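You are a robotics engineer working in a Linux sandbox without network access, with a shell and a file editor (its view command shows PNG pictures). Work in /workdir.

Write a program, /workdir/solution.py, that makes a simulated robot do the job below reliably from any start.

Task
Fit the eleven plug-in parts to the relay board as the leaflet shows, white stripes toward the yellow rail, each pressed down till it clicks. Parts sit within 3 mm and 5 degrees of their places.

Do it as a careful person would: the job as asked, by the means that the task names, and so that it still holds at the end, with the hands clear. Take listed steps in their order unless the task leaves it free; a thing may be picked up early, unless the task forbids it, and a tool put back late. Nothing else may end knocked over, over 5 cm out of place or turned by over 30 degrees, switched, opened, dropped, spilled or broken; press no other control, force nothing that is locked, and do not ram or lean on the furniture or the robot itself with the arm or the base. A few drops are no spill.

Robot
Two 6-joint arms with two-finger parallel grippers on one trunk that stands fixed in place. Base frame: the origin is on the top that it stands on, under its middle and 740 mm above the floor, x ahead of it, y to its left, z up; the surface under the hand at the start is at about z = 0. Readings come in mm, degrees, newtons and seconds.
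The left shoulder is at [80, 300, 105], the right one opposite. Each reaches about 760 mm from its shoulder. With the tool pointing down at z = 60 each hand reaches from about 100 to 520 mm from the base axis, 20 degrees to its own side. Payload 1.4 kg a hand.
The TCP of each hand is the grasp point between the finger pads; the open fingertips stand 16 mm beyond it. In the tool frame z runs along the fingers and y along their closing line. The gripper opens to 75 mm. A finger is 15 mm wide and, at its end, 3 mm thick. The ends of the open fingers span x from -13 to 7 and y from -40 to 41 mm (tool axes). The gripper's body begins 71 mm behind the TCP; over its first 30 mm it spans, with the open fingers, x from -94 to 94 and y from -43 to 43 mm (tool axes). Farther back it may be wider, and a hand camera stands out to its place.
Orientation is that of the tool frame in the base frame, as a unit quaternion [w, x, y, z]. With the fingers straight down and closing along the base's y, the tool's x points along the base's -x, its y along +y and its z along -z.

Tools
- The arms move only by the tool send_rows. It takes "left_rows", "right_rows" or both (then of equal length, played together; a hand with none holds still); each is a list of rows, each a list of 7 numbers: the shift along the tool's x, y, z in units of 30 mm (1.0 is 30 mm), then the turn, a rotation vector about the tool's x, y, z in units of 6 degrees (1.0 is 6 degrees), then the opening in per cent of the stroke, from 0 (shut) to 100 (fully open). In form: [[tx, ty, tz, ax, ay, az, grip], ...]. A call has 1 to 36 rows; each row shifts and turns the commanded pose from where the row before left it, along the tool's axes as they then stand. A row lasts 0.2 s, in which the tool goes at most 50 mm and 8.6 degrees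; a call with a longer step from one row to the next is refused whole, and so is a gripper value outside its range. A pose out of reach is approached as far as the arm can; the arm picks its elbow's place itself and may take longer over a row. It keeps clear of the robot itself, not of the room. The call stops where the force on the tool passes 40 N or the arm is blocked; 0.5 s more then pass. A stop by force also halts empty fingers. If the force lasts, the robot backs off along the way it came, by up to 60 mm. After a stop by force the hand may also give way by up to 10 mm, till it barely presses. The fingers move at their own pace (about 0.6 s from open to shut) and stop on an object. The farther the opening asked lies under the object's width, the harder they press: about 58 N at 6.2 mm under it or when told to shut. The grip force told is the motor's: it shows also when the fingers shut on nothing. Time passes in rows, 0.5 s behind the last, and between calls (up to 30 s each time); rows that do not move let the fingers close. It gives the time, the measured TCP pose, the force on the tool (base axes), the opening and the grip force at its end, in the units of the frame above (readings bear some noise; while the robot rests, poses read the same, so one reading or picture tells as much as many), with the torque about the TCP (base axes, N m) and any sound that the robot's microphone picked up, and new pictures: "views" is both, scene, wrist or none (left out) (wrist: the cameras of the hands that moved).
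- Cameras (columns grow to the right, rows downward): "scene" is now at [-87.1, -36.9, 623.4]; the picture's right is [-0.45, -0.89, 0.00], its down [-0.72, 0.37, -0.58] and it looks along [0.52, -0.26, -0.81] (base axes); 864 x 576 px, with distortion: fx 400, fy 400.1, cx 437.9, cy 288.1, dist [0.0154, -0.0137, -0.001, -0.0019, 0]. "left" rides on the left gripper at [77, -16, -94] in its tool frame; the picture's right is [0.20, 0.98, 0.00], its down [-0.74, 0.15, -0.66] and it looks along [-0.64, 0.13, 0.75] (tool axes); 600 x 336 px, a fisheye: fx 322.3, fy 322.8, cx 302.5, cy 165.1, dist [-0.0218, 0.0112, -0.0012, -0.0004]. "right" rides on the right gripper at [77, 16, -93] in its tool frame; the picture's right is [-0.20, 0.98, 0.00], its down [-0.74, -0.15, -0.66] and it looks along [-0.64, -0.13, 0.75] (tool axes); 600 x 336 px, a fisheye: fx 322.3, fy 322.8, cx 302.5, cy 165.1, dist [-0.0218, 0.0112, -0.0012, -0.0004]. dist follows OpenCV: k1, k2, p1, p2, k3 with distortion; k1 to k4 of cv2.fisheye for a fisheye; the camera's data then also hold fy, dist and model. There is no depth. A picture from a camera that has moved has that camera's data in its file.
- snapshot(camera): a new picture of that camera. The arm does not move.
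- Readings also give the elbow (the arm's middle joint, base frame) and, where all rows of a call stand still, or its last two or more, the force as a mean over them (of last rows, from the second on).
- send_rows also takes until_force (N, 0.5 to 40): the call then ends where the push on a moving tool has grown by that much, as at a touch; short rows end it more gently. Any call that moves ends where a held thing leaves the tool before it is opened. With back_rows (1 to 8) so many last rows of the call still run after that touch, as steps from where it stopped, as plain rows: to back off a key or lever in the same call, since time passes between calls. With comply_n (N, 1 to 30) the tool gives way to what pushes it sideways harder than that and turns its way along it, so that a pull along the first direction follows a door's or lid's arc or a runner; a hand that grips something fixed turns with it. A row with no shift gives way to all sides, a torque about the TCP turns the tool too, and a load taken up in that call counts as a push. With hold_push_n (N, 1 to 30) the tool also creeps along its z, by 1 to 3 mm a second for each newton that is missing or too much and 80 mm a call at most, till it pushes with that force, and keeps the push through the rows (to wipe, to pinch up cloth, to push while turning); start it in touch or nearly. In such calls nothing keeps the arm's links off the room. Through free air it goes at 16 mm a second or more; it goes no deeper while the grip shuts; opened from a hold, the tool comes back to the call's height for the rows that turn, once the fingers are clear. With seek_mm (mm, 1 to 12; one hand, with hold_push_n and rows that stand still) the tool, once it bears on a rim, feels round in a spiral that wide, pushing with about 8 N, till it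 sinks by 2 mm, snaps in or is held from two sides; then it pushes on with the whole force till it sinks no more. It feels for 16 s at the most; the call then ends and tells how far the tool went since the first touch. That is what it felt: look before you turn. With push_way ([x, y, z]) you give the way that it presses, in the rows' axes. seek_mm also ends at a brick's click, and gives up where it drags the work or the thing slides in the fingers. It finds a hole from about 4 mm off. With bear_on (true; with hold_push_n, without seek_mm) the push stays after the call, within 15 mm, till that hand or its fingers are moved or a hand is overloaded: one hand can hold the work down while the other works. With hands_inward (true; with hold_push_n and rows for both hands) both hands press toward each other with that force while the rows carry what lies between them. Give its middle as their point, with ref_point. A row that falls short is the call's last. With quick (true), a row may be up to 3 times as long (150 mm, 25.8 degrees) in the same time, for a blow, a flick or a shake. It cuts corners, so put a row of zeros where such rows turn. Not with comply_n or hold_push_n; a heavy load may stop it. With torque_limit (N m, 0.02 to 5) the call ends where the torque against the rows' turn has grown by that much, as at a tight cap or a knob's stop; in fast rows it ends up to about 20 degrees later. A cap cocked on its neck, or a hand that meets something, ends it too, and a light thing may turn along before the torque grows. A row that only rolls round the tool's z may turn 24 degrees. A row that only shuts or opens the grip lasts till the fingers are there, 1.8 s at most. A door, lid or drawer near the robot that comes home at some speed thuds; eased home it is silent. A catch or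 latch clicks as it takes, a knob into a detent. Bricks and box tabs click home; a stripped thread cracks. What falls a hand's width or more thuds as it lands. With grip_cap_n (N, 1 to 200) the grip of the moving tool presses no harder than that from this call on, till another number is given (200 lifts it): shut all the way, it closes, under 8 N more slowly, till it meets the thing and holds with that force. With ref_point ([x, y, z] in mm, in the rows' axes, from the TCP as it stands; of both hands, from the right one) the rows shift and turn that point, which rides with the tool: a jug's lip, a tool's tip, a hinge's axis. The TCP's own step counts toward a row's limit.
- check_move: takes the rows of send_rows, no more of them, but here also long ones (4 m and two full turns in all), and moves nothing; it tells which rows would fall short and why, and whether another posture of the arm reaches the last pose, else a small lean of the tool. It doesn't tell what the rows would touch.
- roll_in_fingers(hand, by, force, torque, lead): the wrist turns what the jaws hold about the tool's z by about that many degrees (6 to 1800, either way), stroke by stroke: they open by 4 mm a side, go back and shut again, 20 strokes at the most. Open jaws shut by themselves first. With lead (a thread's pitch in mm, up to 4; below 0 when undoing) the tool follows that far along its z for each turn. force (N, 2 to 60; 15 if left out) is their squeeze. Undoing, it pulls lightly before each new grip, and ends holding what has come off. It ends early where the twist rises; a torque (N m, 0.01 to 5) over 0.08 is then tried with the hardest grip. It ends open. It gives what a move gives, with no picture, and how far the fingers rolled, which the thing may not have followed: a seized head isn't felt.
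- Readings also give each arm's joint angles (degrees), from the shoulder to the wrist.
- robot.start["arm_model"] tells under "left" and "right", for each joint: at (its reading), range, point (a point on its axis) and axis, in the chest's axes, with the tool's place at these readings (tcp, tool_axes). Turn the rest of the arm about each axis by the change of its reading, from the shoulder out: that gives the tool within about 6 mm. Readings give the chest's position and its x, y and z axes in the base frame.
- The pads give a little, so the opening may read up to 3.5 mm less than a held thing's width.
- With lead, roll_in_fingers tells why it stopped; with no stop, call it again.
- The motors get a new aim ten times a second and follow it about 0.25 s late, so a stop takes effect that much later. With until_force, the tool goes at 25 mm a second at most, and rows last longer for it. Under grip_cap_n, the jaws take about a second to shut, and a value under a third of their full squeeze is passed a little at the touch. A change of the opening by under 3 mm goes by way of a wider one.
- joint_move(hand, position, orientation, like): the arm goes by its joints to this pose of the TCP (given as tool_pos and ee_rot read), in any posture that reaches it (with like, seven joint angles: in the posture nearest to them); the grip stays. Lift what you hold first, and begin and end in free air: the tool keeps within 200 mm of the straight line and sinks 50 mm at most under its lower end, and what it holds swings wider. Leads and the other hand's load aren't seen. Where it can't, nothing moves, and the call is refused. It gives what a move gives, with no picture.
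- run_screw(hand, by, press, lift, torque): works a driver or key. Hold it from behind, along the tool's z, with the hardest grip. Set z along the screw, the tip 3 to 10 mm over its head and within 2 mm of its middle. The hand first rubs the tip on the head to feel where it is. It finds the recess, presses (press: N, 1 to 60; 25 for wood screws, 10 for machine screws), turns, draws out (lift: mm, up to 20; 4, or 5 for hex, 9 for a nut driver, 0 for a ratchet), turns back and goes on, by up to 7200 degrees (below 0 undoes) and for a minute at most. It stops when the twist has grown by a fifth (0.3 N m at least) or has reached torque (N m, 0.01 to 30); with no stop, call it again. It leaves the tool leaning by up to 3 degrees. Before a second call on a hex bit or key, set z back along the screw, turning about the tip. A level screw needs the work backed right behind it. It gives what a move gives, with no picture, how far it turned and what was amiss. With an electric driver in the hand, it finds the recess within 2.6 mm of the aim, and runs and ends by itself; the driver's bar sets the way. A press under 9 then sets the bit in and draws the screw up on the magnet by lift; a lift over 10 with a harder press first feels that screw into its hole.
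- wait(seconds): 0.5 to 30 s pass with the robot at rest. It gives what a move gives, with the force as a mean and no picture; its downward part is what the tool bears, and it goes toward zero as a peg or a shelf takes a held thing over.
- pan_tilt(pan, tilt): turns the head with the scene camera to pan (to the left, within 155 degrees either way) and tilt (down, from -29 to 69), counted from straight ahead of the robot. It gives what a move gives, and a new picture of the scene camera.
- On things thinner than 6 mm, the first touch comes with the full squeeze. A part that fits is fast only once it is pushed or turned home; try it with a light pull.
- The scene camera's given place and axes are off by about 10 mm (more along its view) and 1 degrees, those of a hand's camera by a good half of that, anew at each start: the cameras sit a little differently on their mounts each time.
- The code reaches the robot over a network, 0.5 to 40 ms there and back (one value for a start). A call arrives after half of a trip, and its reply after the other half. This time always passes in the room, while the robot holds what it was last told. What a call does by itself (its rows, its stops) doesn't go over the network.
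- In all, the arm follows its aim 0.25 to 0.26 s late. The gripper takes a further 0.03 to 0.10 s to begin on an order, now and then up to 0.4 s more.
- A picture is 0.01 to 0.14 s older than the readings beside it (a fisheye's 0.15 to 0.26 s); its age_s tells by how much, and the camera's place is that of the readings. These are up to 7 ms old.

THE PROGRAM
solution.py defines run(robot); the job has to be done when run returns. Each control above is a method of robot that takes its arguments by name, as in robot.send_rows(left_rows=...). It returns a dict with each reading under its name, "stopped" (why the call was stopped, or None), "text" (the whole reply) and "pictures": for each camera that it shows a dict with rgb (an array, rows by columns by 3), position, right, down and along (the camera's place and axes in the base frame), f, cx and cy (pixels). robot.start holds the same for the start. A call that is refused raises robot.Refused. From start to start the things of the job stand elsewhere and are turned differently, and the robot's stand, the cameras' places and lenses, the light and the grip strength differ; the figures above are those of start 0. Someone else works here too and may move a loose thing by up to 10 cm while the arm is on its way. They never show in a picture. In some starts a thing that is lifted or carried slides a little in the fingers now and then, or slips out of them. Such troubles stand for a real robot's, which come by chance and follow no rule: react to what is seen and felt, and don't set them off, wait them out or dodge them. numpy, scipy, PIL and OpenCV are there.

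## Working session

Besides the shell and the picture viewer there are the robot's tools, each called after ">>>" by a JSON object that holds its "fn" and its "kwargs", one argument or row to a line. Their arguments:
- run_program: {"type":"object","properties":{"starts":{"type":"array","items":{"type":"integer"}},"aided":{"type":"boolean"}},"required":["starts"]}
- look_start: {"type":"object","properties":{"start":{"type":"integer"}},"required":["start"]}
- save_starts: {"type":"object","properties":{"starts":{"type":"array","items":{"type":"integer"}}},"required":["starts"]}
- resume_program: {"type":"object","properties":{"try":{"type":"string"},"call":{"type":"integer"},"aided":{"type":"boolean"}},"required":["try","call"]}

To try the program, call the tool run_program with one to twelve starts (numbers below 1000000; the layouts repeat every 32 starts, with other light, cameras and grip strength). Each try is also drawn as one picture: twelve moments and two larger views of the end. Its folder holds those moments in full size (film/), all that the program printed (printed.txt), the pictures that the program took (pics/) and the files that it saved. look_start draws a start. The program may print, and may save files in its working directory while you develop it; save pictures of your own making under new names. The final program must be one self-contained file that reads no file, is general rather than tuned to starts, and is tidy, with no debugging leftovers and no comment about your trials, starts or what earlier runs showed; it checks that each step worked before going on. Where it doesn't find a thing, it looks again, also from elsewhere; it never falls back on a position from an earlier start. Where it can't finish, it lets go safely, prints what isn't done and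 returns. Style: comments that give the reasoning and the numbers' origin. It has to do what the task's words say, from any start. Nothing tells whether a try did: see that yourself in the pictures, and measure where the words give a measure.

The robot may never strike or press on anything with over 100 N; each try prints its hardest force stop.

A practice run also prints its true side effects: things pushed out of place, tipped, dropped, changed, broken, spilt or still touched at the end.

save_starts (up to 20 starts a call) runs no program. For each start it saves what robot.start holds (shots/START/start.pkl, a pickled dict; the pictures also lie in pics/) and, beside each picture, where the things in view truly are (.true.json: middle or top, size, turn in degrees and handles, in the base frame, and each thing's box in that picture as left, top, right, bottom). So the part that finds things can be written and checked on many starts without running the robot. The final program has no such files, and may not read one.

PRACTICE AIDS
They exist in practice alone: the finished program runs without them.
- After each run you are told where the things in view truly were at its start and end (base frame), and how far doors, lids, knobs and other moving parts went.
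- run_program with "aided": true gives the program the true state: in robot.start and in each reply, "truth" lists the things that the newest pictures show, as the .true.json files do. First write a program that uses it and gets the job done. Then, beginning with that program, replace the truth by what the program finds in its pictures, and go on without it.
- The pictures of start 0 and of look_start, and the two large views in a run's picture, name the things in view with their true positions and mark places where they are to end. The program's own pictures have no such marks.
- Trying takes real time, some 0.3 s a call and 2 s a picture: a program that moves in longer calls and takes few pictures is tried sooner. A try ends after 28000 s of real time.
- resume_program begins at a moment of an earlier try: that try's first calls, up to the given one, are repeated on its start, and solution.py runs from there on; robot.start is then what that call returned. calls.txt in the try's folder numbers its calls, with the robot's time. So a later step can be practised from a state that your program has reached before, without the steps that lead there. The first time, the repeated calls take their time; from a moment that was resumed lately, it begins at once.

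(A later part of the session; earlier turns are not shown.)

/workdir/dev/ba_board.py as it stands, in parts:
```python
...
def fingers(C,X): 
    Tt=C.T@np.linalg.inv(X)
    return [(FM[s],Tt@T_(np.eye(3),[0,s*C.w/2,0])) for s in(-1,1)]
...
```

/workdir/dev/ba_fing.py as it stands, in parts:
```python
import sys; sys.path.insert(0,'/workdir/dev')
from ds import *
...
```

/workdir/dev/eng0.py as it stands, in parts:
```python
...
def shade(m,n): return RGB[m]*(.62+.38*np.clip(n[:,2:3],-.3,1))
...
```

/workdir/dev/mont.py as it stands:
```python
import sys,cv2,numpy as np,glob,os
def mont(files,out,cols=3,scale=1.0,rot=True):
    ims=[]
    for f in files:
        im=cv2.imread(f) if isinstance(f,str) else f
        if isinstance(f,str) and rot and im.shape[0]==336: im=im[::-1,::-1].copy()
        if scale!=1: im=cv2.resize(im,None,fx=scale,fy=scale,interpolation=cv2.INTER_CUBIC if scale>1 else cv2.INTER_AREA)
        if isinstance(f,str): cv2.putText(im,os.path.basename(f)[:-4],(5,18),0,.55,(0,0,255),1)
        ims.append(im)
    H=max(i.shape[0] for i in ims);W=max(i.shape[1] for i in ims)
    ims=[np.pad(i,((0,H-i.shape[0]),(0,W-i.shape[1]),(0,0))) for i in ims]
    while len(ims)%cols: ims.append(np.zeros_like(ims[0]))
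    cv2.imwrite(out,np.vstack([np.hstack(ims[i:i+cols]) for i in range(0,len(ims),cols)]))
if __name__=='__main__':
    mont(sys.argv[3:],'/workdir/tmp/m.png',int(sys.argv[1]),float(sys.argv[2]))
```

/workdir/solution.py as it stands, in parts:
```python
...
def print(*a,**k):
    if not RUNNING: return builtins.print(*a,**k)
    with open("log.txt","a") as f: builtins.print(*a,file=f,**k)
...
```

View /workdir/tmp/m.png

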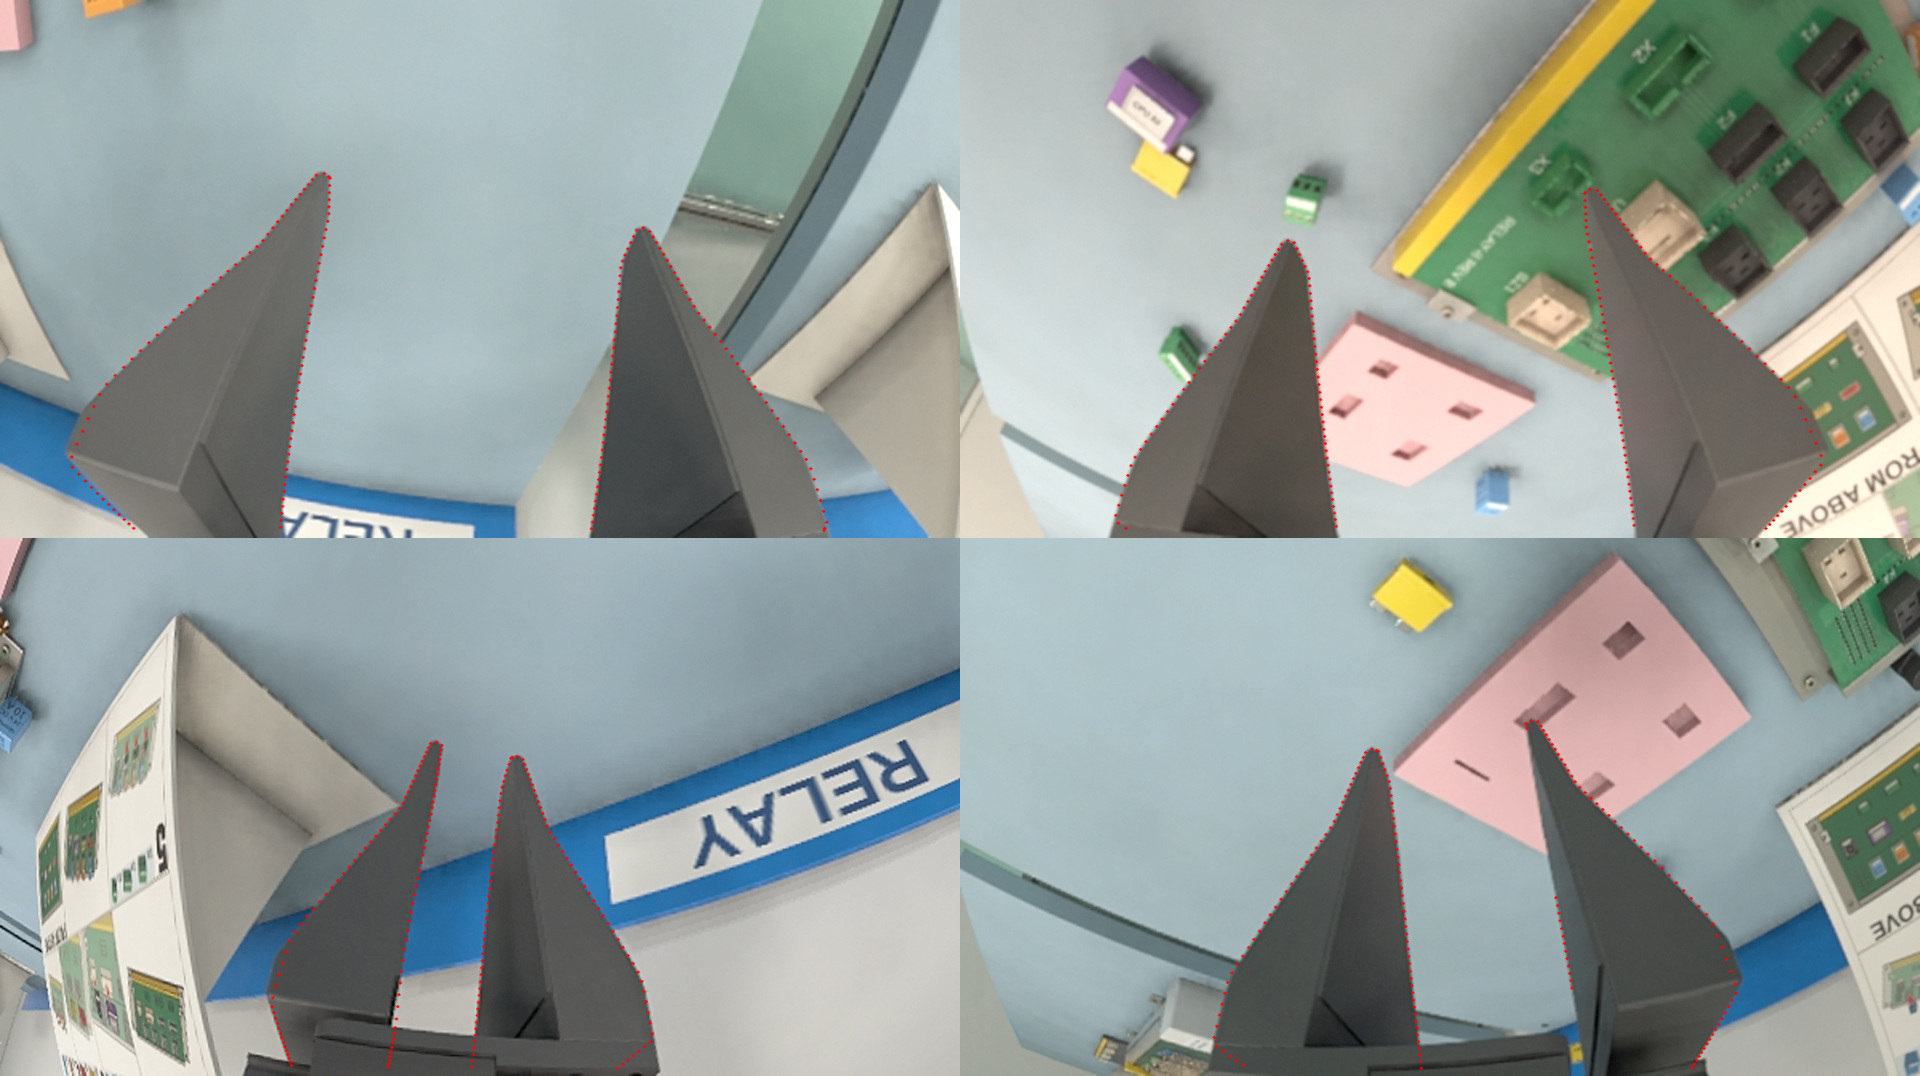

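```bash
cd /workdir; df -h . | tail -1; mkdir -p src; cat > src/10_geometry.py <<'E'
import itertools

import cv2
import numpy as np
from scipy.spatial import ConvexHull
from scipy.spatial.transform import Rotation

UP = np.array([0.0, 0.0, 1.0])


# ------------------------------------------------------------------------------ poses
# Lengths are in mm. A pose is a 4 x 4 matrix; angles are in degrees unless said otherwise.

def turn(rotvec):
    """Rotation matrix of a rotation vector in radians."""
    return cv2.Rodrigues(np.asarray(rotvec, float))[0]


def rotvec_of(rotation):
    return Rotation.from_matrix(rotation).as_rotvec()


def angle_of(rotation):
    return np.degrees(np.arccos(np.clip((np.trace(rotation[:3, :3]) - 1) / 2, -1, 1)))


def about_x(angle):
    return turn([np.radians(angle), 0, 0])


def about_y(angle):
    return turn([0, np.radians(angle), 0])


def about_z(angle):
    return turn([0, 0, np.radians(angle)])


def pose(rotation=np.eye(3), position=(0, 0, 0)):
    result = np.eye(4)
    result[:3, :3] = rotation
    result[:3, 3] = position
    return result


def inverse(frame):
    return pose(frame[:3, :3].T, -frame[:3, :3].T @ frame[:3, 3])


def apply(frame, points):
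    return np.asarray(points, float) @ frame[:3, :3].T + frame[:3, 3]


def shifted(frame, shift):
    return pose(frame[:3, :3], frame[:3, 3] + shift)


def twisted(frame, twist, pivot):
    """The frame shifted by twist[:3] and turned about the pivot by twist[3:] (radians)."""
    rotation = turn(twist[3:])
    return pose(rotation, pivot - rotation @ pivot + twist[:3]) @ frame


def twist_between(start, end, pivot):
    """The twist for which twisted(start, twist, pivot) is end."""
    motion = end @ inverse(start)
    return np.r_[apply(motion, pivot) - pivot, rotvec_of(motion[:3, :3])]


def unit(vectors):
    vectors = np.asarray(vectors, float)
    return vectors / (np.linalg.norm(vectors, axis=-1, keepdims=True) + 1e-12)


def heading_of(vector):
    return np.degrees(np.arctan2(vector[1], vector[0]))


def wrapped(angle):
    return (angle + 180) % 360 - 180


def stiffness(shift, angle):
    """Information matrix of a twist, from its standard deviations in mm and degrees."""
    return np.diag(np.r_[np.ones(3) * shift, np.radians(np.ones(3) * angle)] ** -2.0)


# ----------------------------------------------------------------------------- shapes
# Colours of surfaces that face up, in pictures balanced so that the bench has BENCH_COLOUR.

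BENCH_COLOUR = np.array([116.0, 134.0, 142.0])
MATERIALS = dict(
    bench=BENCH_COLOUR, pcb=(32, 100, 55), rail=(210, 170, 45), steel=(155, 152, 140),
    black=(40, 38, 38), beige=(195, 170, 140), header=(48, 118, 60), hole=(15, 15, 15),
    white=(220, 214, 200), orange=(220, 122, 45), blue=(80, 148, 208), red=(200, 42, 36),
    yellow=(220, 180, 32), purple=(110, 52, 135), green=(60, 148, 82), finger=(54, 53, 52),
    pink=(210, 148, 148), metal=(150, 148, 140), paper=(215, 210, 198), ink=(60, 45, 35))
MATERIAL = {name: index for index, name in enumerate(MATERIALS)}
COLOURS = np.array(list(MATERIALS.values()), float)


def box(material, xs, ys, zs):
    return material, np.array(list(itertools.product(xs, ys, zs)), float)


def span(middle, half):
    return middle - half, middle + half


def cylinder(material, x, y, radius, zs, sides=12):
    angles = (np.arange(sides) + 0.5) * 2 * np.pi / sides
    return material, np.array([[x + radius * np.cos(a), y + radius * np.sin(a), z]
                               for a in angles for z in zs])


class Shape:
    """A union of convex solids, each given as (material, corner points)."""

    def __init__(self, solids, spacing=2.0):
        self.solids = solids
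        self.corners = np.vstack([points for _, points in solids])
        planes, lines, count = [], [], 0
        for _, points in solids:
            facets = ConvexHull(points).equations
            repeated = np.tril(np.abs(facets[:, None] - facets).max(2) < 1e-4, -1).any(1)
            planes.append(facets[~repeated])
            touches = (np.abs(points @ planes[-1][:, :3].T + planes[-1][:, 3]) < 1e-4) * 1
            lines.append(count + np.argwhere(np.tril(touches @ touches.T >= 2, -1)))
            count += len(points)
        sizes = [len(faces) for faces in planes]
        self.planes = np.vstack(planes)
        self.first = np.cumsum([0] + sizes[:-1])
        self.faces = self.first[:, None] + np.minimum(np.arange(max(sizes)),
                                                      np.array(sizes)[:, None] - 1)
        self.material = np.repeat([MATERIAL[name] for name, _ in solids], sizes)
        self.middles = np.array([(p.max(0) + p.min(0)) / 2 for _, p in solids])
        self.radii = np.array([np.linalg.norm(p - middle, axis=1).max() + 0.1
                               for (_, p), middle in zip(solids, self.middles)])
        self.low, self.high = self.corners.min(0), self.corners.max(0)
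        self.middle = (self.low + self.high) / 2
        self._sample_edges(np.vstack(lines), spacing)

    def _sample_edges(self, lines, spacing):
        """Points along the edges; long edges get them up to three times as far apart."""
        lengths = np.linalg.norm(self.corners[lines[:, 1]] - self.corners[lines[:, 0]], axis=1)
        counts = (lengths / np.clip(lengths / 25, spacing, 3 * spacing)).astype(int)
        counts = np.where(lengths < 1.2, 0, np.maximum(counts, 1))
        ends = np.repeat(lines, counts, axis=0)
        share = np.concatenate([(np.arange(n) + 0.5) / max(n, 1) for n in counts])[:, None]
        points = self.corners[ends[:, 0]] * (1 - share) + self.corners[ends[:, 1]] * share
        outside = self.distance(points) > -1e-3
        self.edge_ends, self.edge_share = ends[outside], share[outside]
        self.edge_points = points[outside]
        self.edge_ways = unit(self.corners[ends[:, 1]] - self.corners[ends[:, 0]])[outside]

    def distance(self, points):
        """Distance of points from the shape (a lower bound); negative inside."""
        heights = self.planes[:, :3] @ points.T + self.planes[:, 3:]
        return heights[self.faces].max(1).min(0)

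    def cast(self, origin, rays):
        """Depth and face of the first hit of each ray; inf and -1 where it misses."""
        depth, face = np.full(len(rays), np.inf), np.full(len(rays), -1)
        toward = self.middles - origin
        ray, solid = np.nonzero(np.maximum(rays @ toward.T, 0) ** 2
                                > (toward ** 2).sum(1) - self.radii ** 2)
        if len(ray):
            heights = self.planes[:, :3] @ origin + self.planes[:, 3]
            planes = self.faces[solid]
            slope = np.einsum("ijk,ik->ij", self.planes[planes, :3], rays[ray]) + 1e-12
            reach = -heights[planes] / slope
            entries = np.where(slope < 0, reach, -np.inf)
            entry = entries.max(1)
            hits = np.flatnonzero((entry > 0) & (entry < np.where(slope > 0, reach, np.inf).min(1)))
            hits = hits[np.argsort(-entry[hits])]
            depth[ray[hits]] = entry[hits]
            face[ray[hits]] = planes[hits, entries[hits].argmax(1)]
        return depth, face


def cast(bodies, origin, rays):
    """Depth, body index, material and normal of what the rays meet among (shape, pose) pairs."""
    depth, body = np.full(len(rays), 1e5), np.full(len(rays), -1)
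    material, normal = np.full(len(rays), MATERIAL["bench"]), np.tile(UP, (len(rays), 1))
    for index, (shape, frame) in enumerate(bodies):
        rotation = frame[:3, :3]
        reach, face = shape.cast((origin - frame[:3, 3]) @ rotation, rays @ rotation)
        nearer = np.flatnonzero(reach < depth)
        depth[nearer], body[nearer] = reach[nearer], index
        material[nearer] = shape.material[face[nearer]]
        normal[nearer] = shape.planes[face[nearer], :3] @ rotation.T
    return depth, body, material, normal


def shaded(material, normal):
    """Expected colour: the light comes from above, upright faces get about 0.62 of it."""
    return COLOURS[material] * (0.62 + 0.38 * np.clip(normal[:, 2:], -0.3, 1))

E
cat > src/30_picture.py <<'E'

# --------------------------------------------------------------------------- pictures

# Brightness, red against green and yellow against blue, weighted to like noise.
OPPONENT = np.array([[1 / 3, 1 / 3, 1 / 3], [0.9, -0.9, 0], [0.375, 0.375, -0.75]], np.float32)


def log_chroma(rgb):
    logs = np.log(np.asarray(rgb, np.float32) + 4)
    return np.stack([logs[..., 0] - logs[..., 1], logs[..., 2] - logs[..., 1]], -1)


class Picture:
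    """A picture with its lens and its camera's pose; `fingers` are the bodies that hide it."""

    def __init__(self, data):
        self.raw = data["rgb"]
        self.size = np.array(self.raw.shape[1::-1])
        self.fisheye = data["model"] == "fisheye"
        self.focal = np.array([data["f"], data["fy"]])
        self.centre = np.array([data["cx"], data["cy"]])
        self.distortion = np.array(data["dist"], float)
        axes = np.array([data["right"], data["down"], data["along"]]).T
        self.pose = pose(Rotation.from_matrix(axes).as_matrix(), data["position"])
        self.fingers = []

    @property
    def eye(self):
        return self.pose[:3, 3]

    def project(self, points):
        local = (np.asarray(points, float) - self.eye) @ self.pose[:3, :3]
        k = self.distortion
        if self.fisheye:
            radius = np.hypot(local[..., 0], local[..., 1]) + 1e-9
            angle = np.arctan2(radius, local[..., 2])
            a2 = angle * angle
            bent = angle * (1 + a2 * (k[0] + a2 * (k[1] + a2 * (k[2] + a2 * k[3]))))
            return local[..., :2] * (bent / radius)[..., None] * self.focal + self.centre
        x, y = np.moveaxis(local[..., :2] / np.maximum(local[..., 2:], 1e-3), -1, 0)
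        r2 = np.minimum(x * x + y * y, 3)
        gain = 1 + r2 * (k[0] + r2 * (k[1] + r2 * k[4]))
        flat = np.stack([x * gain + 2 * k[2] * x * y + k[3] * (r2 + 2 * x * x),
                         y * gain + 2 * k[3] * x * y + k[2] * (r2 + 2 * y * y)], -1)
        return flat * self.focal + self.centre

    def rays(self, pixels):
        pixels = np.asarray(pixels, float)
        matrix = np.array([[self.focal[0], 0, self.centre[0]],
                           [0, self.focal[1], self.centre[1]], [0, 0, 1]])
        undistort = cv2.fisheye.undistortPoints if self.fisheye else cv2.undistortPoints
        flat = undistort(np.ascontiguousarray(pixels.reshape(-1, 1, 2)), matrix, self.distortion)
        local = unit(np.c_[flat[:, 0], np.ones(len(flat))])
        return (local @ self.pose[:3, :3].T).reshape(*pixels.shape[:-1], 3)

    def on_level(self, pixels, z):
        rays = self.rays(pixels)
        return self.eye + rays * ((z - self.eye[2]) / np.minimum(rays[..., 2:], -1e-3))

    def shows(self, pixels, margin=0):
        return ((pixels >= margin) & (pixels <= self.size - 1 - margin)).all(-1)

    @staticmethod
    def sample(image, pixels, method=cv2.INTER_LINEAR):
        """Values of an image at an (n, m, 2) array of pixels."""
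        return cv2.remap(image, pixels.astype(np.float32), None, method,
                         borderMode=cv2.BORDER_REPLICATE)

    def bench_tint(self):
        """The commonest chroma on the strip between the arms' bases, which is bare bench."""
        grid = np.stack(np.meshgrid(np.arange(90, 330, 3.0), np.arange(-260, 260, 3.0), 0), -1)
        pixels = self.project(grid[:, :, 0])
        colours = self.sample(self.raw, pixels)[self.shows(pixels)]
        chroma = log_chroma(colours[colours.mean(1) > 65])
        # Colour casts move the bench by up to 0.2; the pink blocks and the board lie farther.
        chroma = chroma[np.abs(chroma - log_chroma(BENCH_COLOUR)).max(1) < 0.25]
        tint = np.median(chroma, 0)
        for radius in (0.1, 0.05, 0.03):
            tint = np.median(chroma[np.linalg.norm(chroma - tint, axis=1) < radius], 0)
        return tint

    def balance(self, tint):
        """Scale the colours so that the bench gets BENCH_COLOUR. A camera keeps its tint, but
        sets its exposure anew for each picture."""
        few = self.raw[::4, ::4].reshape(-1, 3)
        bench = few[(np.linalg.norm(log_chroma(few) - tint, axis=1) < 0.05) & (few[:, 1] > 50)]
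        level = np.percentile(bench[:, 1], 60) if len(bench) > 150 else 150.0
        seen = (level + 4) * np.exp([tint[0], 0, tint[1]]) - 4
        self.rgb = self.raw * (BENCH_COLOUR / seen).astype(np.float32)
        self.features = cv2.GaussianBlur(self.rgb @ OPPONENT.T, (0, 0), 0.6)


# ------------------------------------------------------------- fitting shapes to edges

class Edges:
    """The edges of a body that a picture should show, with the step in colour across each."""

    def __init__(self, picture, shape, frame, others=(), outline_only=False):
        self.picture = picture
        bodies = [(shape, frame), *others, *picture.fingers]
        eye, pixel = picture.eye, 1 / picture.focal[0]
        points, ways = apply(frame, shape.edge_points), shape.edge_ways @ frame[:3, :3].T
        depth, rays = np.linalg.norm(points - eye, axis=1), unit(points - eye)
        across = np.cross(rays, ways)
        keep = np.flatnonzero(picture.shows(picture.project(points), 4)
                              & (np.linalg.norm(across, axis=1) > 0.25)
                              & (rays @ picture.pose[:3, 2] > 0.3))
        keep = keep[cast(bodies, eye, rays[keep])[0] > depth[keep] - 0.5]
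        across = unit(across)

        def beside(offsets):
            fan = np.vstack([rays[keep] + across[keep] * (pixel * d) for d in offsets])
            return [a.reshape(len(offsets), len(keep), *a.shape[1:]) for a in cast(bodies, eye, fan)]

        # A true edge has different surfaces on its two sides, the nearer one being the body's.
        reach, body, material, normal = beside((-0.1, 0.1))
        own = np.where(reach[0] < reach[1], body[0], body[1]) == 0
        differs = material[0] != material[1]
        if not outline_only:
            differs |= ((normal[0] * normal[1]).sum(1) < 0.8) | (np.abs(reach[0] - reach[1]) > 3)
        keep = keep[own & differs & (np.abs(reach.min(0) - depth[keep]) < 0.5)]
        # It can be measured if both sides stay even for 2.5 pixels and no finger is near.
        _, body, material, normal = beside((-2.5, -1, 1, 2.5, -4, 4))
        colour = (shaded(material.ravel(), normal.reshape(-1, 3)) @ OPPONENT.T).reshape(6, -1, 3)
        step = (colour[2] + colour[3] - colour[1] - colour[0]) / 2
        size = np.linalg.norm(step, axis=1)
        uneven = (np.linalg.norm(colour[0] - colour[1], axis=1)
                  + np.linalg.norm(colour[2] - colour[3], axis=1))
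        good = (uneven < 0.5 * size + 1) & (size > 6) & ~(body > len(others)).any(0)
        self.index, self.step = keep[good], step[good]
        self.crease = (material[1] == material[2])[good]
        self.local = shape.edge_points[self.index]
        points = points[self.index]
        pixels = picture.project(points)
        along = unit(picture.project(points + 0.2 * ways[self.index]) - pixels)
        self.normals = np.c_[-along[:, 1], along[:, 0]]
        outward = picture.project(points + 0.2 * across[self.index]) - pixels
        self.normals *= np.sign((outward * self.normals).sum(1))[:, None]

    def match(self, frame, reach):
        """Find each edge within `reach` pixels of where the pose puts it, and weigh the find."""
        pixels = self.picture.project(apply(frame, self.local))
        self.found, self.weight = pixels, np.zeros(len(pixels))
        if not len(pixels):
            return
        offsets = np.arange(-reach - 1.5, reach + 1.51, 0.5)
        line = pixels[:, None] + offsets[:, None] * self.normals[:, None]
        along = (self.normals[:, ::-1] * [1, -1])[:, None]
        profile = sum(Picture.sample(self.picture.features, line + d * along, cv2.INTER_CUBIC)
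                      for d in (-1.2, 0, 1.2)) / 3
        slope, offsets = profile[:, 4:] - profile[:, :-4], offsets[2:-2]
        size = np.linalg.norm(self.step, axis=1)
        rise = np.einsum("ijk,ik->ij", slope, unit(self.step))
        # Which of two faces of one material is the brighter depends on the lamps.
        rise = np.where(self.crease[:, None], np.maximum(rise, -0.5 * rise), rise)
        score = rise * np.clip(rise / (np.linalg.norm(slope, axis=2) + 1e-6), 0, 1) ** 2
        inner = score[:, 1:-1]
        peaks = np.where((inner >= score[:, :-2]) & (inner > score[:, 2:]), inner, 0)
        merit = np.minimum(peaks / (0.45 * size[:, None]), 1) + 1e-4 * peaks
        best = (merit * np.exp(-0.7 * (offsets[1:-1] / reach) ** 2)).argmax(1)
        rows = np.arange(len(best))
        before, top, after = (rise[rows, best + k] for k in range(3))
        vertex = np.clip(0.5 * (before - after) / np.minimum(before - 2 * top + after, -1e-6), -1, 1)
        self.found = pixels + (offsets[best + 1] + 0.5 * vertex)[:, None] * self.normals
        strength = peaks[rows, best]
        self.weight = np.clip((strength - 2) / 14, 0, 1) * np.clip(strength / (0.25 * size), 0, 1)

    def misses(self, frame):
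        """How far the edges found lie from those of the pose, in pixels."""
        return ((self.found - self.picture.project(apply(frame, self.local))) * self.normals).sum(1)

    def slopes(self, frame, pivot):
        """Pixels that each edge moves for each part of a twist about the pivot."""
        points = apply(frame, self.local)
        moved = self.picture.project(points + 0.01 * np.eye(3)[:, None])
        gradient = ((moved - self.picture.project(points)) * self.normals).sum(2).T / 0.01
        return np.c_[gradient, np.cross(points - pivot, gradient)]


class Fit:
    """The pose of a shape that agrees best with the edges in the pictures and with a prior."""

    # Neighbouring edge points share their errors, so each counts as if good to one pixel only.
    PIXEL_ERROR = 1.0

    def __init__(self, pictures, shape, start, prior, reaches, others=(), pivot=None,
                 expected=None, outline_only=False):
        expected = start if expected is None else expected
        self.pivot = apply(expected, shape.middle) if pivot is None else pivot
        self.pose, made_at = start, None
        for reach in reaches:
            moved = np.inf if made_at is None else np.abs(
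                apply(self.pose, shape.corners) - apply(made_at, shape.corners)).max()
            if moved > 1.5:
                made_at = self.pose
                self.edges = [Edges(p, shape, self.pose, others, outline_only) for p in pictures]
            for edges in self.edges:
                edges.match(self.pose, reach)
            weight = np.concatenate([edges.weight for edges in self.edges])
            miss = np.concatenate([edges.misses(self.pose) for edges in self.edges])
            slopes = np.vstack([edges.slopes(self.pose, self.pivot) for edges in self.edges])
            pull = prior @ twist_between(self.pose, expected, self.pivot)
            twist = np.zeros(6)
            for scale in (0.6, 0.4, 0.25, 0.2, 0.2):
                trust = weight / (1 + ((miss - slopes @ twist) / (scale * reach + 0.5)) ** 2) ** 2
                weighted = slopes.T * (trust / self.PIXEL_ERROR ** 2)
                self.information = weighted @ slopes
                twist = np.linalg.solve(self.information + prior, weighted @ miss + pull)
            self.pose = twisted(self.pose, twist, self.pivot)
        close = weight * np.exp(-0.5 * ((miss - slopes @ twist) / 0.8) ** 2)
        due = np.concatenate([np.where(edges.crease, 0.3, 1) for edges in self.edges])
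        self.matched = (close * due).sum()
        self.share = self.matched / max(due.sum(), 1)

E
cat > src/20_models.py <<'E'

# ------------------------------------------------------------------------ the hardware
# The measures below were taken from close pictures of the board, the parts and the fingers.
# Board frame: origin on the bench under the board's middle, x to the right when the yellow
# rail is in front, y away from the rail.

PCB_TOP = 21.6
# name: x, y, half width, half depth, rim above the PCB, material
SOCKETS = {
    "K1": (-84, 46, 12.7, 15.75, 15.4, "black"), "K2": (-34, 46, 12.7, 15.75, 15.4, "black"),
    "K3": (16, 46, 12.7, 15.75, 15.4, "black"), "K4": (66, 46, 12.7, 15.75, 15.4, "black"),
    "F1": (-84, -6, 16.7, 6.75, 15.4, "black"), "F2": (-28, -6, 16.7, 6.75, 15.4, "black"),
    "U1": (36, -6, 22.45, 14.95, 16.0, "beige"), "BZ1": (98, -12, 13.0, 16.45, 15.8, "beige"),
    "X1": (-84, -56, 10.0, 6.85, 9.0, "header"), "X2": (-24, -56, 17.5, 6.85, 9.0, "header"),
    "X3": (40, -56, 12.5, 6.85, 9.0, "header")}
SOCKET_FLOOR = PCB_TOP + 7.75
# The slots in the sockets' floors, by the socket's first letter: x, y, half length.
SLOTS = {"K": [(0, 9, 2.6), (-5.5, 1, 2.6), (5.5, 1, 2.6), (-5.5, -9, 2.6), (5.5, -9, 2.6)],
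         "F": [(-8, 0, 4.7), (8, 0, 4.7)], "U": [(0, 7.9, 8.1), (0, -7.9, 15.7)],
         "B": [(0, 7, 2.1), (-5, -6, 2.1), (5, -6, 2.1)], "X": []}


def board_base():
    """The fixture's plate, the PCB and the two rails."""
    return [box("steel", (-147, 147), (-90, 90), (0, 4)),
            box("pcb", (-124.6, 124.6), (-78, 78), (PCB_TOP - 1.6, PCB_TOP)),
            box("rail", (-125, 125), (-88, -78), (4, PCB_TOP + 0.4)),
            box("steel", (-125, 125), (78, 88), (4, PCB_TOP + 0.1))]


def socket_solids(name):
    """Four walls that slope inward at the top, a floor, and its slots."""
    x, y, wide, deep, rim, material = SOCKETS[name]
    profile = [(0, PCB_TOP), (0, PCB_TOP + rim), (2, PCB_TOP + rim - 3), (2, PCB_TOP)]
    solids = []
    for side in (-1, 1):
        for signs in ([(-1, side), (1, side)], [(side, -1), (side, 1)]):
            solids.append((material, np.array([[x + a * (wide - inset), y + b * (deep - inset), z]
                                               for a, b in signs for inset, z in profile])))
    if SLOTS[name[0]]:
        solids.append(box(material, span(x, wide - 2), span(y, deep - 2), (PCB_TOP, SOCKET_FLOOR)))
    return solids + [box("hole", span(x + a, half), span(y + b, 0.9),
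                         (SOCKET_FLOOR - 1, SOCKET_FLOOR + 0.05)) for a, b, half in SLOTS[name[0]]]


BOARD = Shape(board_base() + [s for name in SOCKETS for s in socket_solids(name)], 2.5)
BLOCK = Shape([box("pink", (-85, 85), (-70, 70), (0, 12))])

# Tool frame: z along the fingers, y along their closing line, the camera on the +x side.
# Sections of a finger from its tip backward: z, back x, front x, inner y, outer y.
FINGER_SECTIONS = [(13.9, -6.6, 5.4, 0, 2.9), (-13.2, -29.6, 5.7, 0.8, 7.5),
                   (-50.8, -63.6, 5.8, 3.2, 23.2), (-64.3, -63.6, 4.9, 3.2, 24.1)]


def finger_solids(side, opening, grown=0.0):
    rings = [np.array([[x, side * (y + opening / 2), z + (grown if z > 0 else 0)]
                       for x in (back - grown, front + grown) for y in (inner - grown, outer + grown)])
             for z, back, front, inner, outer in FINGER_SECTIONS]
    return [("finger", np.vstack(pair)) for pair in zip(rings, rings[1:])]

E
cat > dev/build.py <<'E'
import sys,glob
src=''.join(open(f).read() for f in sorted(glob.glob('/workdir/src/*.py')))
open('/workdir/dev/lib.py','w').write(src)
if len(sys.argv)>1:
    open('/workdir/solution.py','w').write(src+''.join('\n\n'+open('/workdir/dev/'+f).read() for f in sys.argv[1:] if f!='final'))
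E
cat > src/50_find.py <<'E'

# ------------------------------------------------------------------ finding the fixtures

def ramp(value, low, high):
    return np.clip((value - low) / (high - low), 0, 1)


def likeness(rgb, material):
    """From 0 to 1: how much each pixel looks like the material, in light or shade."""
    red, green, blue = np.moveaxis(np.log(rgb + 12), -1, 0)
    if material == "pcb":
        return ramp(green - red, 0.3, 0.55) * ramp(green - blue, 0.1, 0.3)
    if material == "rail":
        return ramp(green - blue, 0.4, 0.7) * ramp(green - red, -0.45, -0.3) * ramp(red - green, -0.1, 0.05)
    if material == "pink":
        return ramp(red - green, 0.12, 0.25) * ramp(-np.abs(green - blue), -0.25, -0.15) * ramp(green - red, -0.7, -0.55)
    if material == "black":
        return ramp(-rgb.max(-1), -75, -55)
    if material == "beige":
        return ramp(red - blue, 0.12, 0.25) * ramp(blue - red, -0.65, -0.5) * ramp(green - blue, 0.05, 0.12)
    raise KeyError(material)


def lay_template(picture, patches, low, high, yaws, cell):
    """Score a flat pattern at every place between the corners `low` and `high` and at every
    yaw. A patch is (material, z, weight, rectangles). Gives the scores, xs and ys."""
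    half = int(max(np.hypot(max(map(abs, xs)), max(map(abs, ys)))
                   for *_, rectangles in patches for xs, ys in rectangles) / cell) + 1
    xs, ys = (np.arange(a - half * cell, b + half * cell + 1e-6, cell) for a, b in zip(low, high))
    grid = np.stack(np.meshgrid(xs, ys, indexing="ij"), -1)
    maps = []
    for material, z, _, _ in patches:
        points = np.dstack([grid, np.full(grid.shape[:2], z)])
        pixels = picture.project(points)
        seen = picture.shows(pixels)
        if picture.fingers:
            rays = unit(points - picture.eye).reshape(-1, 3)
            seen &= cast(picture.fingers, picture.eye, rays)[1].reshape(seen.shape) < 0
        likely = likeness(Picture.sample(picture.rgb, pixels), material)
        maps.append(np.where(seen, likely - 0.3, 0).astype(np.float32))
    local = np.stack(np.meshgrid(*[np.arange(-half, half + 1) * cell] * 2, indexing="ij"), -1)
    scores = []
    for yaw in yaws:
        x, y = np.moveaxis(local @ about_z(yaw)[:2, :2], -1, 0)
        score = 0
        for (_, _, weight, rectangles), seen in zip(patches, maps):
            mask = sum(ramp(np.minimum(x - xa, xb - x), -cell / 2, cell / 2)
                       * ramp(np.minimum(y - ya, yb - y), -cell / 2, cell / 2)
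                       for (xa, xb), (ya, yb) in rectangles).astype(np.float32)
            score = score + weight * cv2.matchTemplate(seen, mask / mask.sum(), cv2.TM_CCORR)
        scores.append(score)
    return np.array(scores), xs[half:-half], ys[half:-half]


def best_laid(scores, xs, ys, yaws):
    turned, i, j = np.unravel_index(scores.argmax(), scores.shape)
    return pose(about_z(yaws[turned]), (xs[i], ys[j], 0)), scores.max()


def border(wide, deep, width):
    """Four rectangles that frame one of the given half sizes."""
    return [((-wide, wide), (deep, deep + width)), ((-wide, wide), (-deep - width, -deep)),
            ((wide, wide + width), (-deep, deep)), ((-wide - width, -wide), (-deep, deep))]


def socket_patches(material):
    return [(span(x, wide), span(y, deep))
            for x, y, wide, deep, _, made_of in SOCKETS.values() if made_of == material]


BOARD_PATTERN = [("pcb", PCB_TOP, 1.5, [((-125, 125), (-78, 78))]),
                 ("pcb", PCB_TOP, -1.0, border(128, 82, 14)),
                 ("rail", PCB_TOP, 0.6, [((-125, 125), (-88, -78))]),
                 ("black", PCB_TOP + 8, 0.5, socket_patches("black")),
                 ("beige", PCB_TOP + 8, 0.4, socket_patches("beige"))]

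E
python3 dev/build.py; cat > dev/dv.py <<'E'
import os,sys,pickle,json,glob,time
os.environ['OMP_NUM_THREADS']='1';os.environ['OPENBLAS_NUM_THREADS']='1'
sys.path.insert(0,'/workdir/dev');os.chdir('/workdir')
from lib import *
import lib
from mont import mont
np.set_printoptions(precision=2,suppress=True,linewidth=200)
def shot(s): return pickle.load(open(f'/workdir/shots/{s}/start.pkl','rb'))
def truth(s):
    seen={}
    for c in ['scene','right','left']:
        for th in json.load(open(f'/workdir/shots/{s}/pics/000_{c}.true.json'))['things']: seen.setdefault((th['name'],tuple(th['centre'])),th)
    return list(seen.values())
def show(P,pts=(),sc=2,crop=None,gamma=.8):
    im=P.rgb;o=np.zeros(2)
    if crop is not None:
        c,r=crop;o=np.round(c).astype(int)-r
        im=np.pad(im,((2*r,2*r),(2*r,2*r),(0,0)))[max(0,o[1]+2*r):max(0,o[1]+4*r),max(0,o[0]+2*r):max(0,o[0]+4*r)]
        if im.shape[:2]!=(2*r,2*r): im=np.zeros((2*r,2*r,3),np.float32)
    im=cv2.resize(im[:,:,::-1],None,fx=sc,fy=sc,interpolation=cv2.INTER_CUBIC)
    im=np.clip((np.maximum(im,0)/255.)**gamma*255,0,255).astype(np.uint8)
    for uv,col in zip(pts,[(0,0,255),(255,0,255),(0,255,255),(255,255,0)]*9):
        for u in np.reshape(uv,(-1,2))-o:
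            if np.abs(u).max()<5000:cv2.circle(im,(int((u[0]+.5)*sc*16-8),int((u[1]+.5)*sc*16-8)),12,col,-1,cv2.LINE_AA,4)
    return im
def outline(P,S,T,others=()):
    e=Edges(P,S,T,others);return P.project(apply(T,e.local))
def label(im,t,y=14): 
    cv2.putText(im,str(t),(3,y),0,.45,(0,0,0),3);cv2.putText(im,str(t),(3,y),0,.45,(255,255,255),1);return im
E
cat > /tmp/a.py <<'E'
import sys; sys.path.insert(0,'/workdir/dev')
from dv import *
ims=[];out={}
for s in range(32):
    d=shot(s);P=Picture(d['pictures']['scene']);P.balance(P.bench_tint());t=time.time()
    yaws=np.arange(-180,180,4);sc,xs,ys=lay_template(P,BOARD_PATTERN,(150,-500),(600,200),yaws,6)
    B,v=best_laid(sc,xs,ys,yaws);t1=time.time()-t
    f=Fit([P],BOARD,B,stiffness(10,[.01,.01,3])+np.diag([0,0,1/25,0,0,0]),(4,3,2,2));out[s]=f.pose
    print(s,'%.2f'%v,B[:2,3],f.pose[:3,3],'%.1f share %.2f t %.1f %.1f'%(heading_of(f.pose[:3,0]),f.share,t1,time.time()-t))
pickle.dump(out,open('tmp/boards.pkl','wb'))
E
python3 /tmp/a.py
```

```text
/dev/vda        252G  1.7G   80G   3% /
0 1.68 [ 342. -308.] [ 330.5  -303.26   19.05] -90.2 share 0.69 t 0.4 0.6
1 1.79 [ 330. -200.] [ 325.79 -196.08   11.16] -91.0 share 0.68 t 0.4 0.6
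2 1.68 [ 450. -188.] [ 451.1  -187.61    0.32] -45.4 share 0.73 t 0.4 0.6
3 1.58 [ 444. -176.] [ 443.21 -174.12    0.26] -44.0 share 0.69 t 0.4 0.6
4 1.63 [ 378. -194.] [ 374.53 -192.56    7.68] -45.0 share 0.70 t 0.4 0.6
5 1.57 [ 360. -206.] [ 343.87 -194.63   35.7 ] -89.6 share 0.69 t 0.4 0.6
6 1.63 [ 390. -116.] [ 392.06 -116.44   -4.93] -45.7 share 0.75 t 0.4 0.6
7 1.68 [ 324. -194.] [ 337.97 -199.79  -16.22] -88.1 share 0.66 t 0.4 0.6
8 1.45 [ 444. -194.] [ 447.86 -198.48   -4.07] -44.9 share 0.68 t 0.4 0.6
9 1.78 [ 354. -212.] [ 341.32 -204.48   20.79] -90.7 share 0.68 t 0.4 0.6
10 1.51 [ 432. -188.] [ 448.74 -191.39  -20.21] -45.2 share 0.75 t 0.4 0.6
11 1.70 [ 336. -200.] [ 327.59 -194.97   23.3 ] -89.4 share 0.66 t 0.4 0.6
12 1.79 [ 348. -194.] [ 350.71 -194.14    1.37] -88.5 share 0.70 t 0.4 0.6
13 1.75 [ 342. -200.] [ 340.37 -199.88    5.22] -90.0 share 0.68 t 0.4 0.6
14 1.78 [ 318. -194.] [ 319.14 -193.6     0.09] -91.0 share 0.70 t 0.4 0.6
15 1.65 [ 456. -170.] [ 456.32 -170.89    3.23] -44.6 share 0.72 t 0.4 0.6
16 1.68 [ 474. -182.] [ 456.03 -172.47   19.06] -43.7 share 0.80 t 0.4 0.6
17 1.73 [ 330. -188.] [ 327.31 -189.32    3.62] -88.7 share 0.67 t 0.4 0.6
18 1.52 [ 444. -188.] [ 442.15 -186.9     8.4 ] -46.3 share 0.75 t 0.4 0.6
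19 1.50 [ 438. -176.] [ 452.33 -182.14  -16.89] -45.3 share 0.75 t 0.4 0.6
20 1.58 [ 444. -182.] [ 451.94 -183.8    -3.67] -44.4 share 0.72 t 0.4 0.6
21 1.59 [ 438. -176.] [ 442.57 -175.98   -4.26] -45.1 share 0.76 t 0.3 0.5
22 1.67 [ 432. -188.] [ 441.73 -190.56  -11.05] -45.3 share 0.74 t 0.3 0.5
23 1.76 [ 342. -194.] [ 348.63 -195.99   -6.61] -88.3 share 0.74 t 0.3 0.5
24 1.66 [ 378. -182.] [ 373.94 -179.04    9.37] -44.5 share 0.70 t 0.3 0.5
25 1.61 [ 450. -170.] [ 442.68 -167.3    11.31] -45.1 share 0.69 t 0.3 0.5
26 1.59 [ 396. -206.] [ 393.68 -204.4    -0.12] -44.7 share 0.68 t 0.3 0.5
27 1.54 [ 396. -230.] [ 396.59 -232.07    3.5 ] -45.9 share 0.70 t 0.3 0.5
28 1.62 [ 378. -110.] [ 372.97 -109.02    9.13] -44.5 share 0.74 t 0.3 0.5
29 1.58 [ 444. -176.] [ 454.52 -178.93  -10.35] -45.3 share 0.73 t 0.3 0.4
30 1.61 [ 468. -194.] [ 472.43 -192.43   -4.81] -44.9 share 0.72 t 0.3 0.4
31 1.63 [ 390. -242.] [ 398.52 -248.44  -10.84] -44.5 share 0.72 t 0.3 0.4
```

```bash
cd /workdir; ls; ls src dev runs tmp; wc -l src/* dev/*.py
```

```text
dev
pics
runs
shots
solution.py
src
start0
tmp
dev:
ba2.py
ba_board.py
ba_fing.py
base0.py
build.py
ds.py
dv.py
eng0.py
exp1.py
exp2.py
exp3.py
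exp4.py
kfit.py
lib.py
mont.py

runs:
002_start1
004_start0
005_start0
006_start0
007_start3
007_start7

src:
10_geometry.py
20_models.py
30_picture.py
50_find.py

tmp:
ba.pkl
ba2.pkl
boards.pkl
init.pkl
m.png
m0.png
m1.png
m2.png
m3.png
  198 src/10_geometry.py
   60 src/20_models.py
  214 src/30_picture.py
   76 src/50_find.py
   59 dev/ba2.py
   66 dev/ba_board.py
   48 dev/ba_fing.py
  140 dev/base0.py
    5 dev/build.py
   18 dev/ds.py
   29 dev/dv.py
  114 dev/eng0.py
   24 dev/exp1.py
   23 dev/exp2.py
   26 dev/exp3.py
   24 dev/exp4.py
   38 dev/kfit.py
  548 dev/lib.py
   15 dev/mont.py
 1725 total
```

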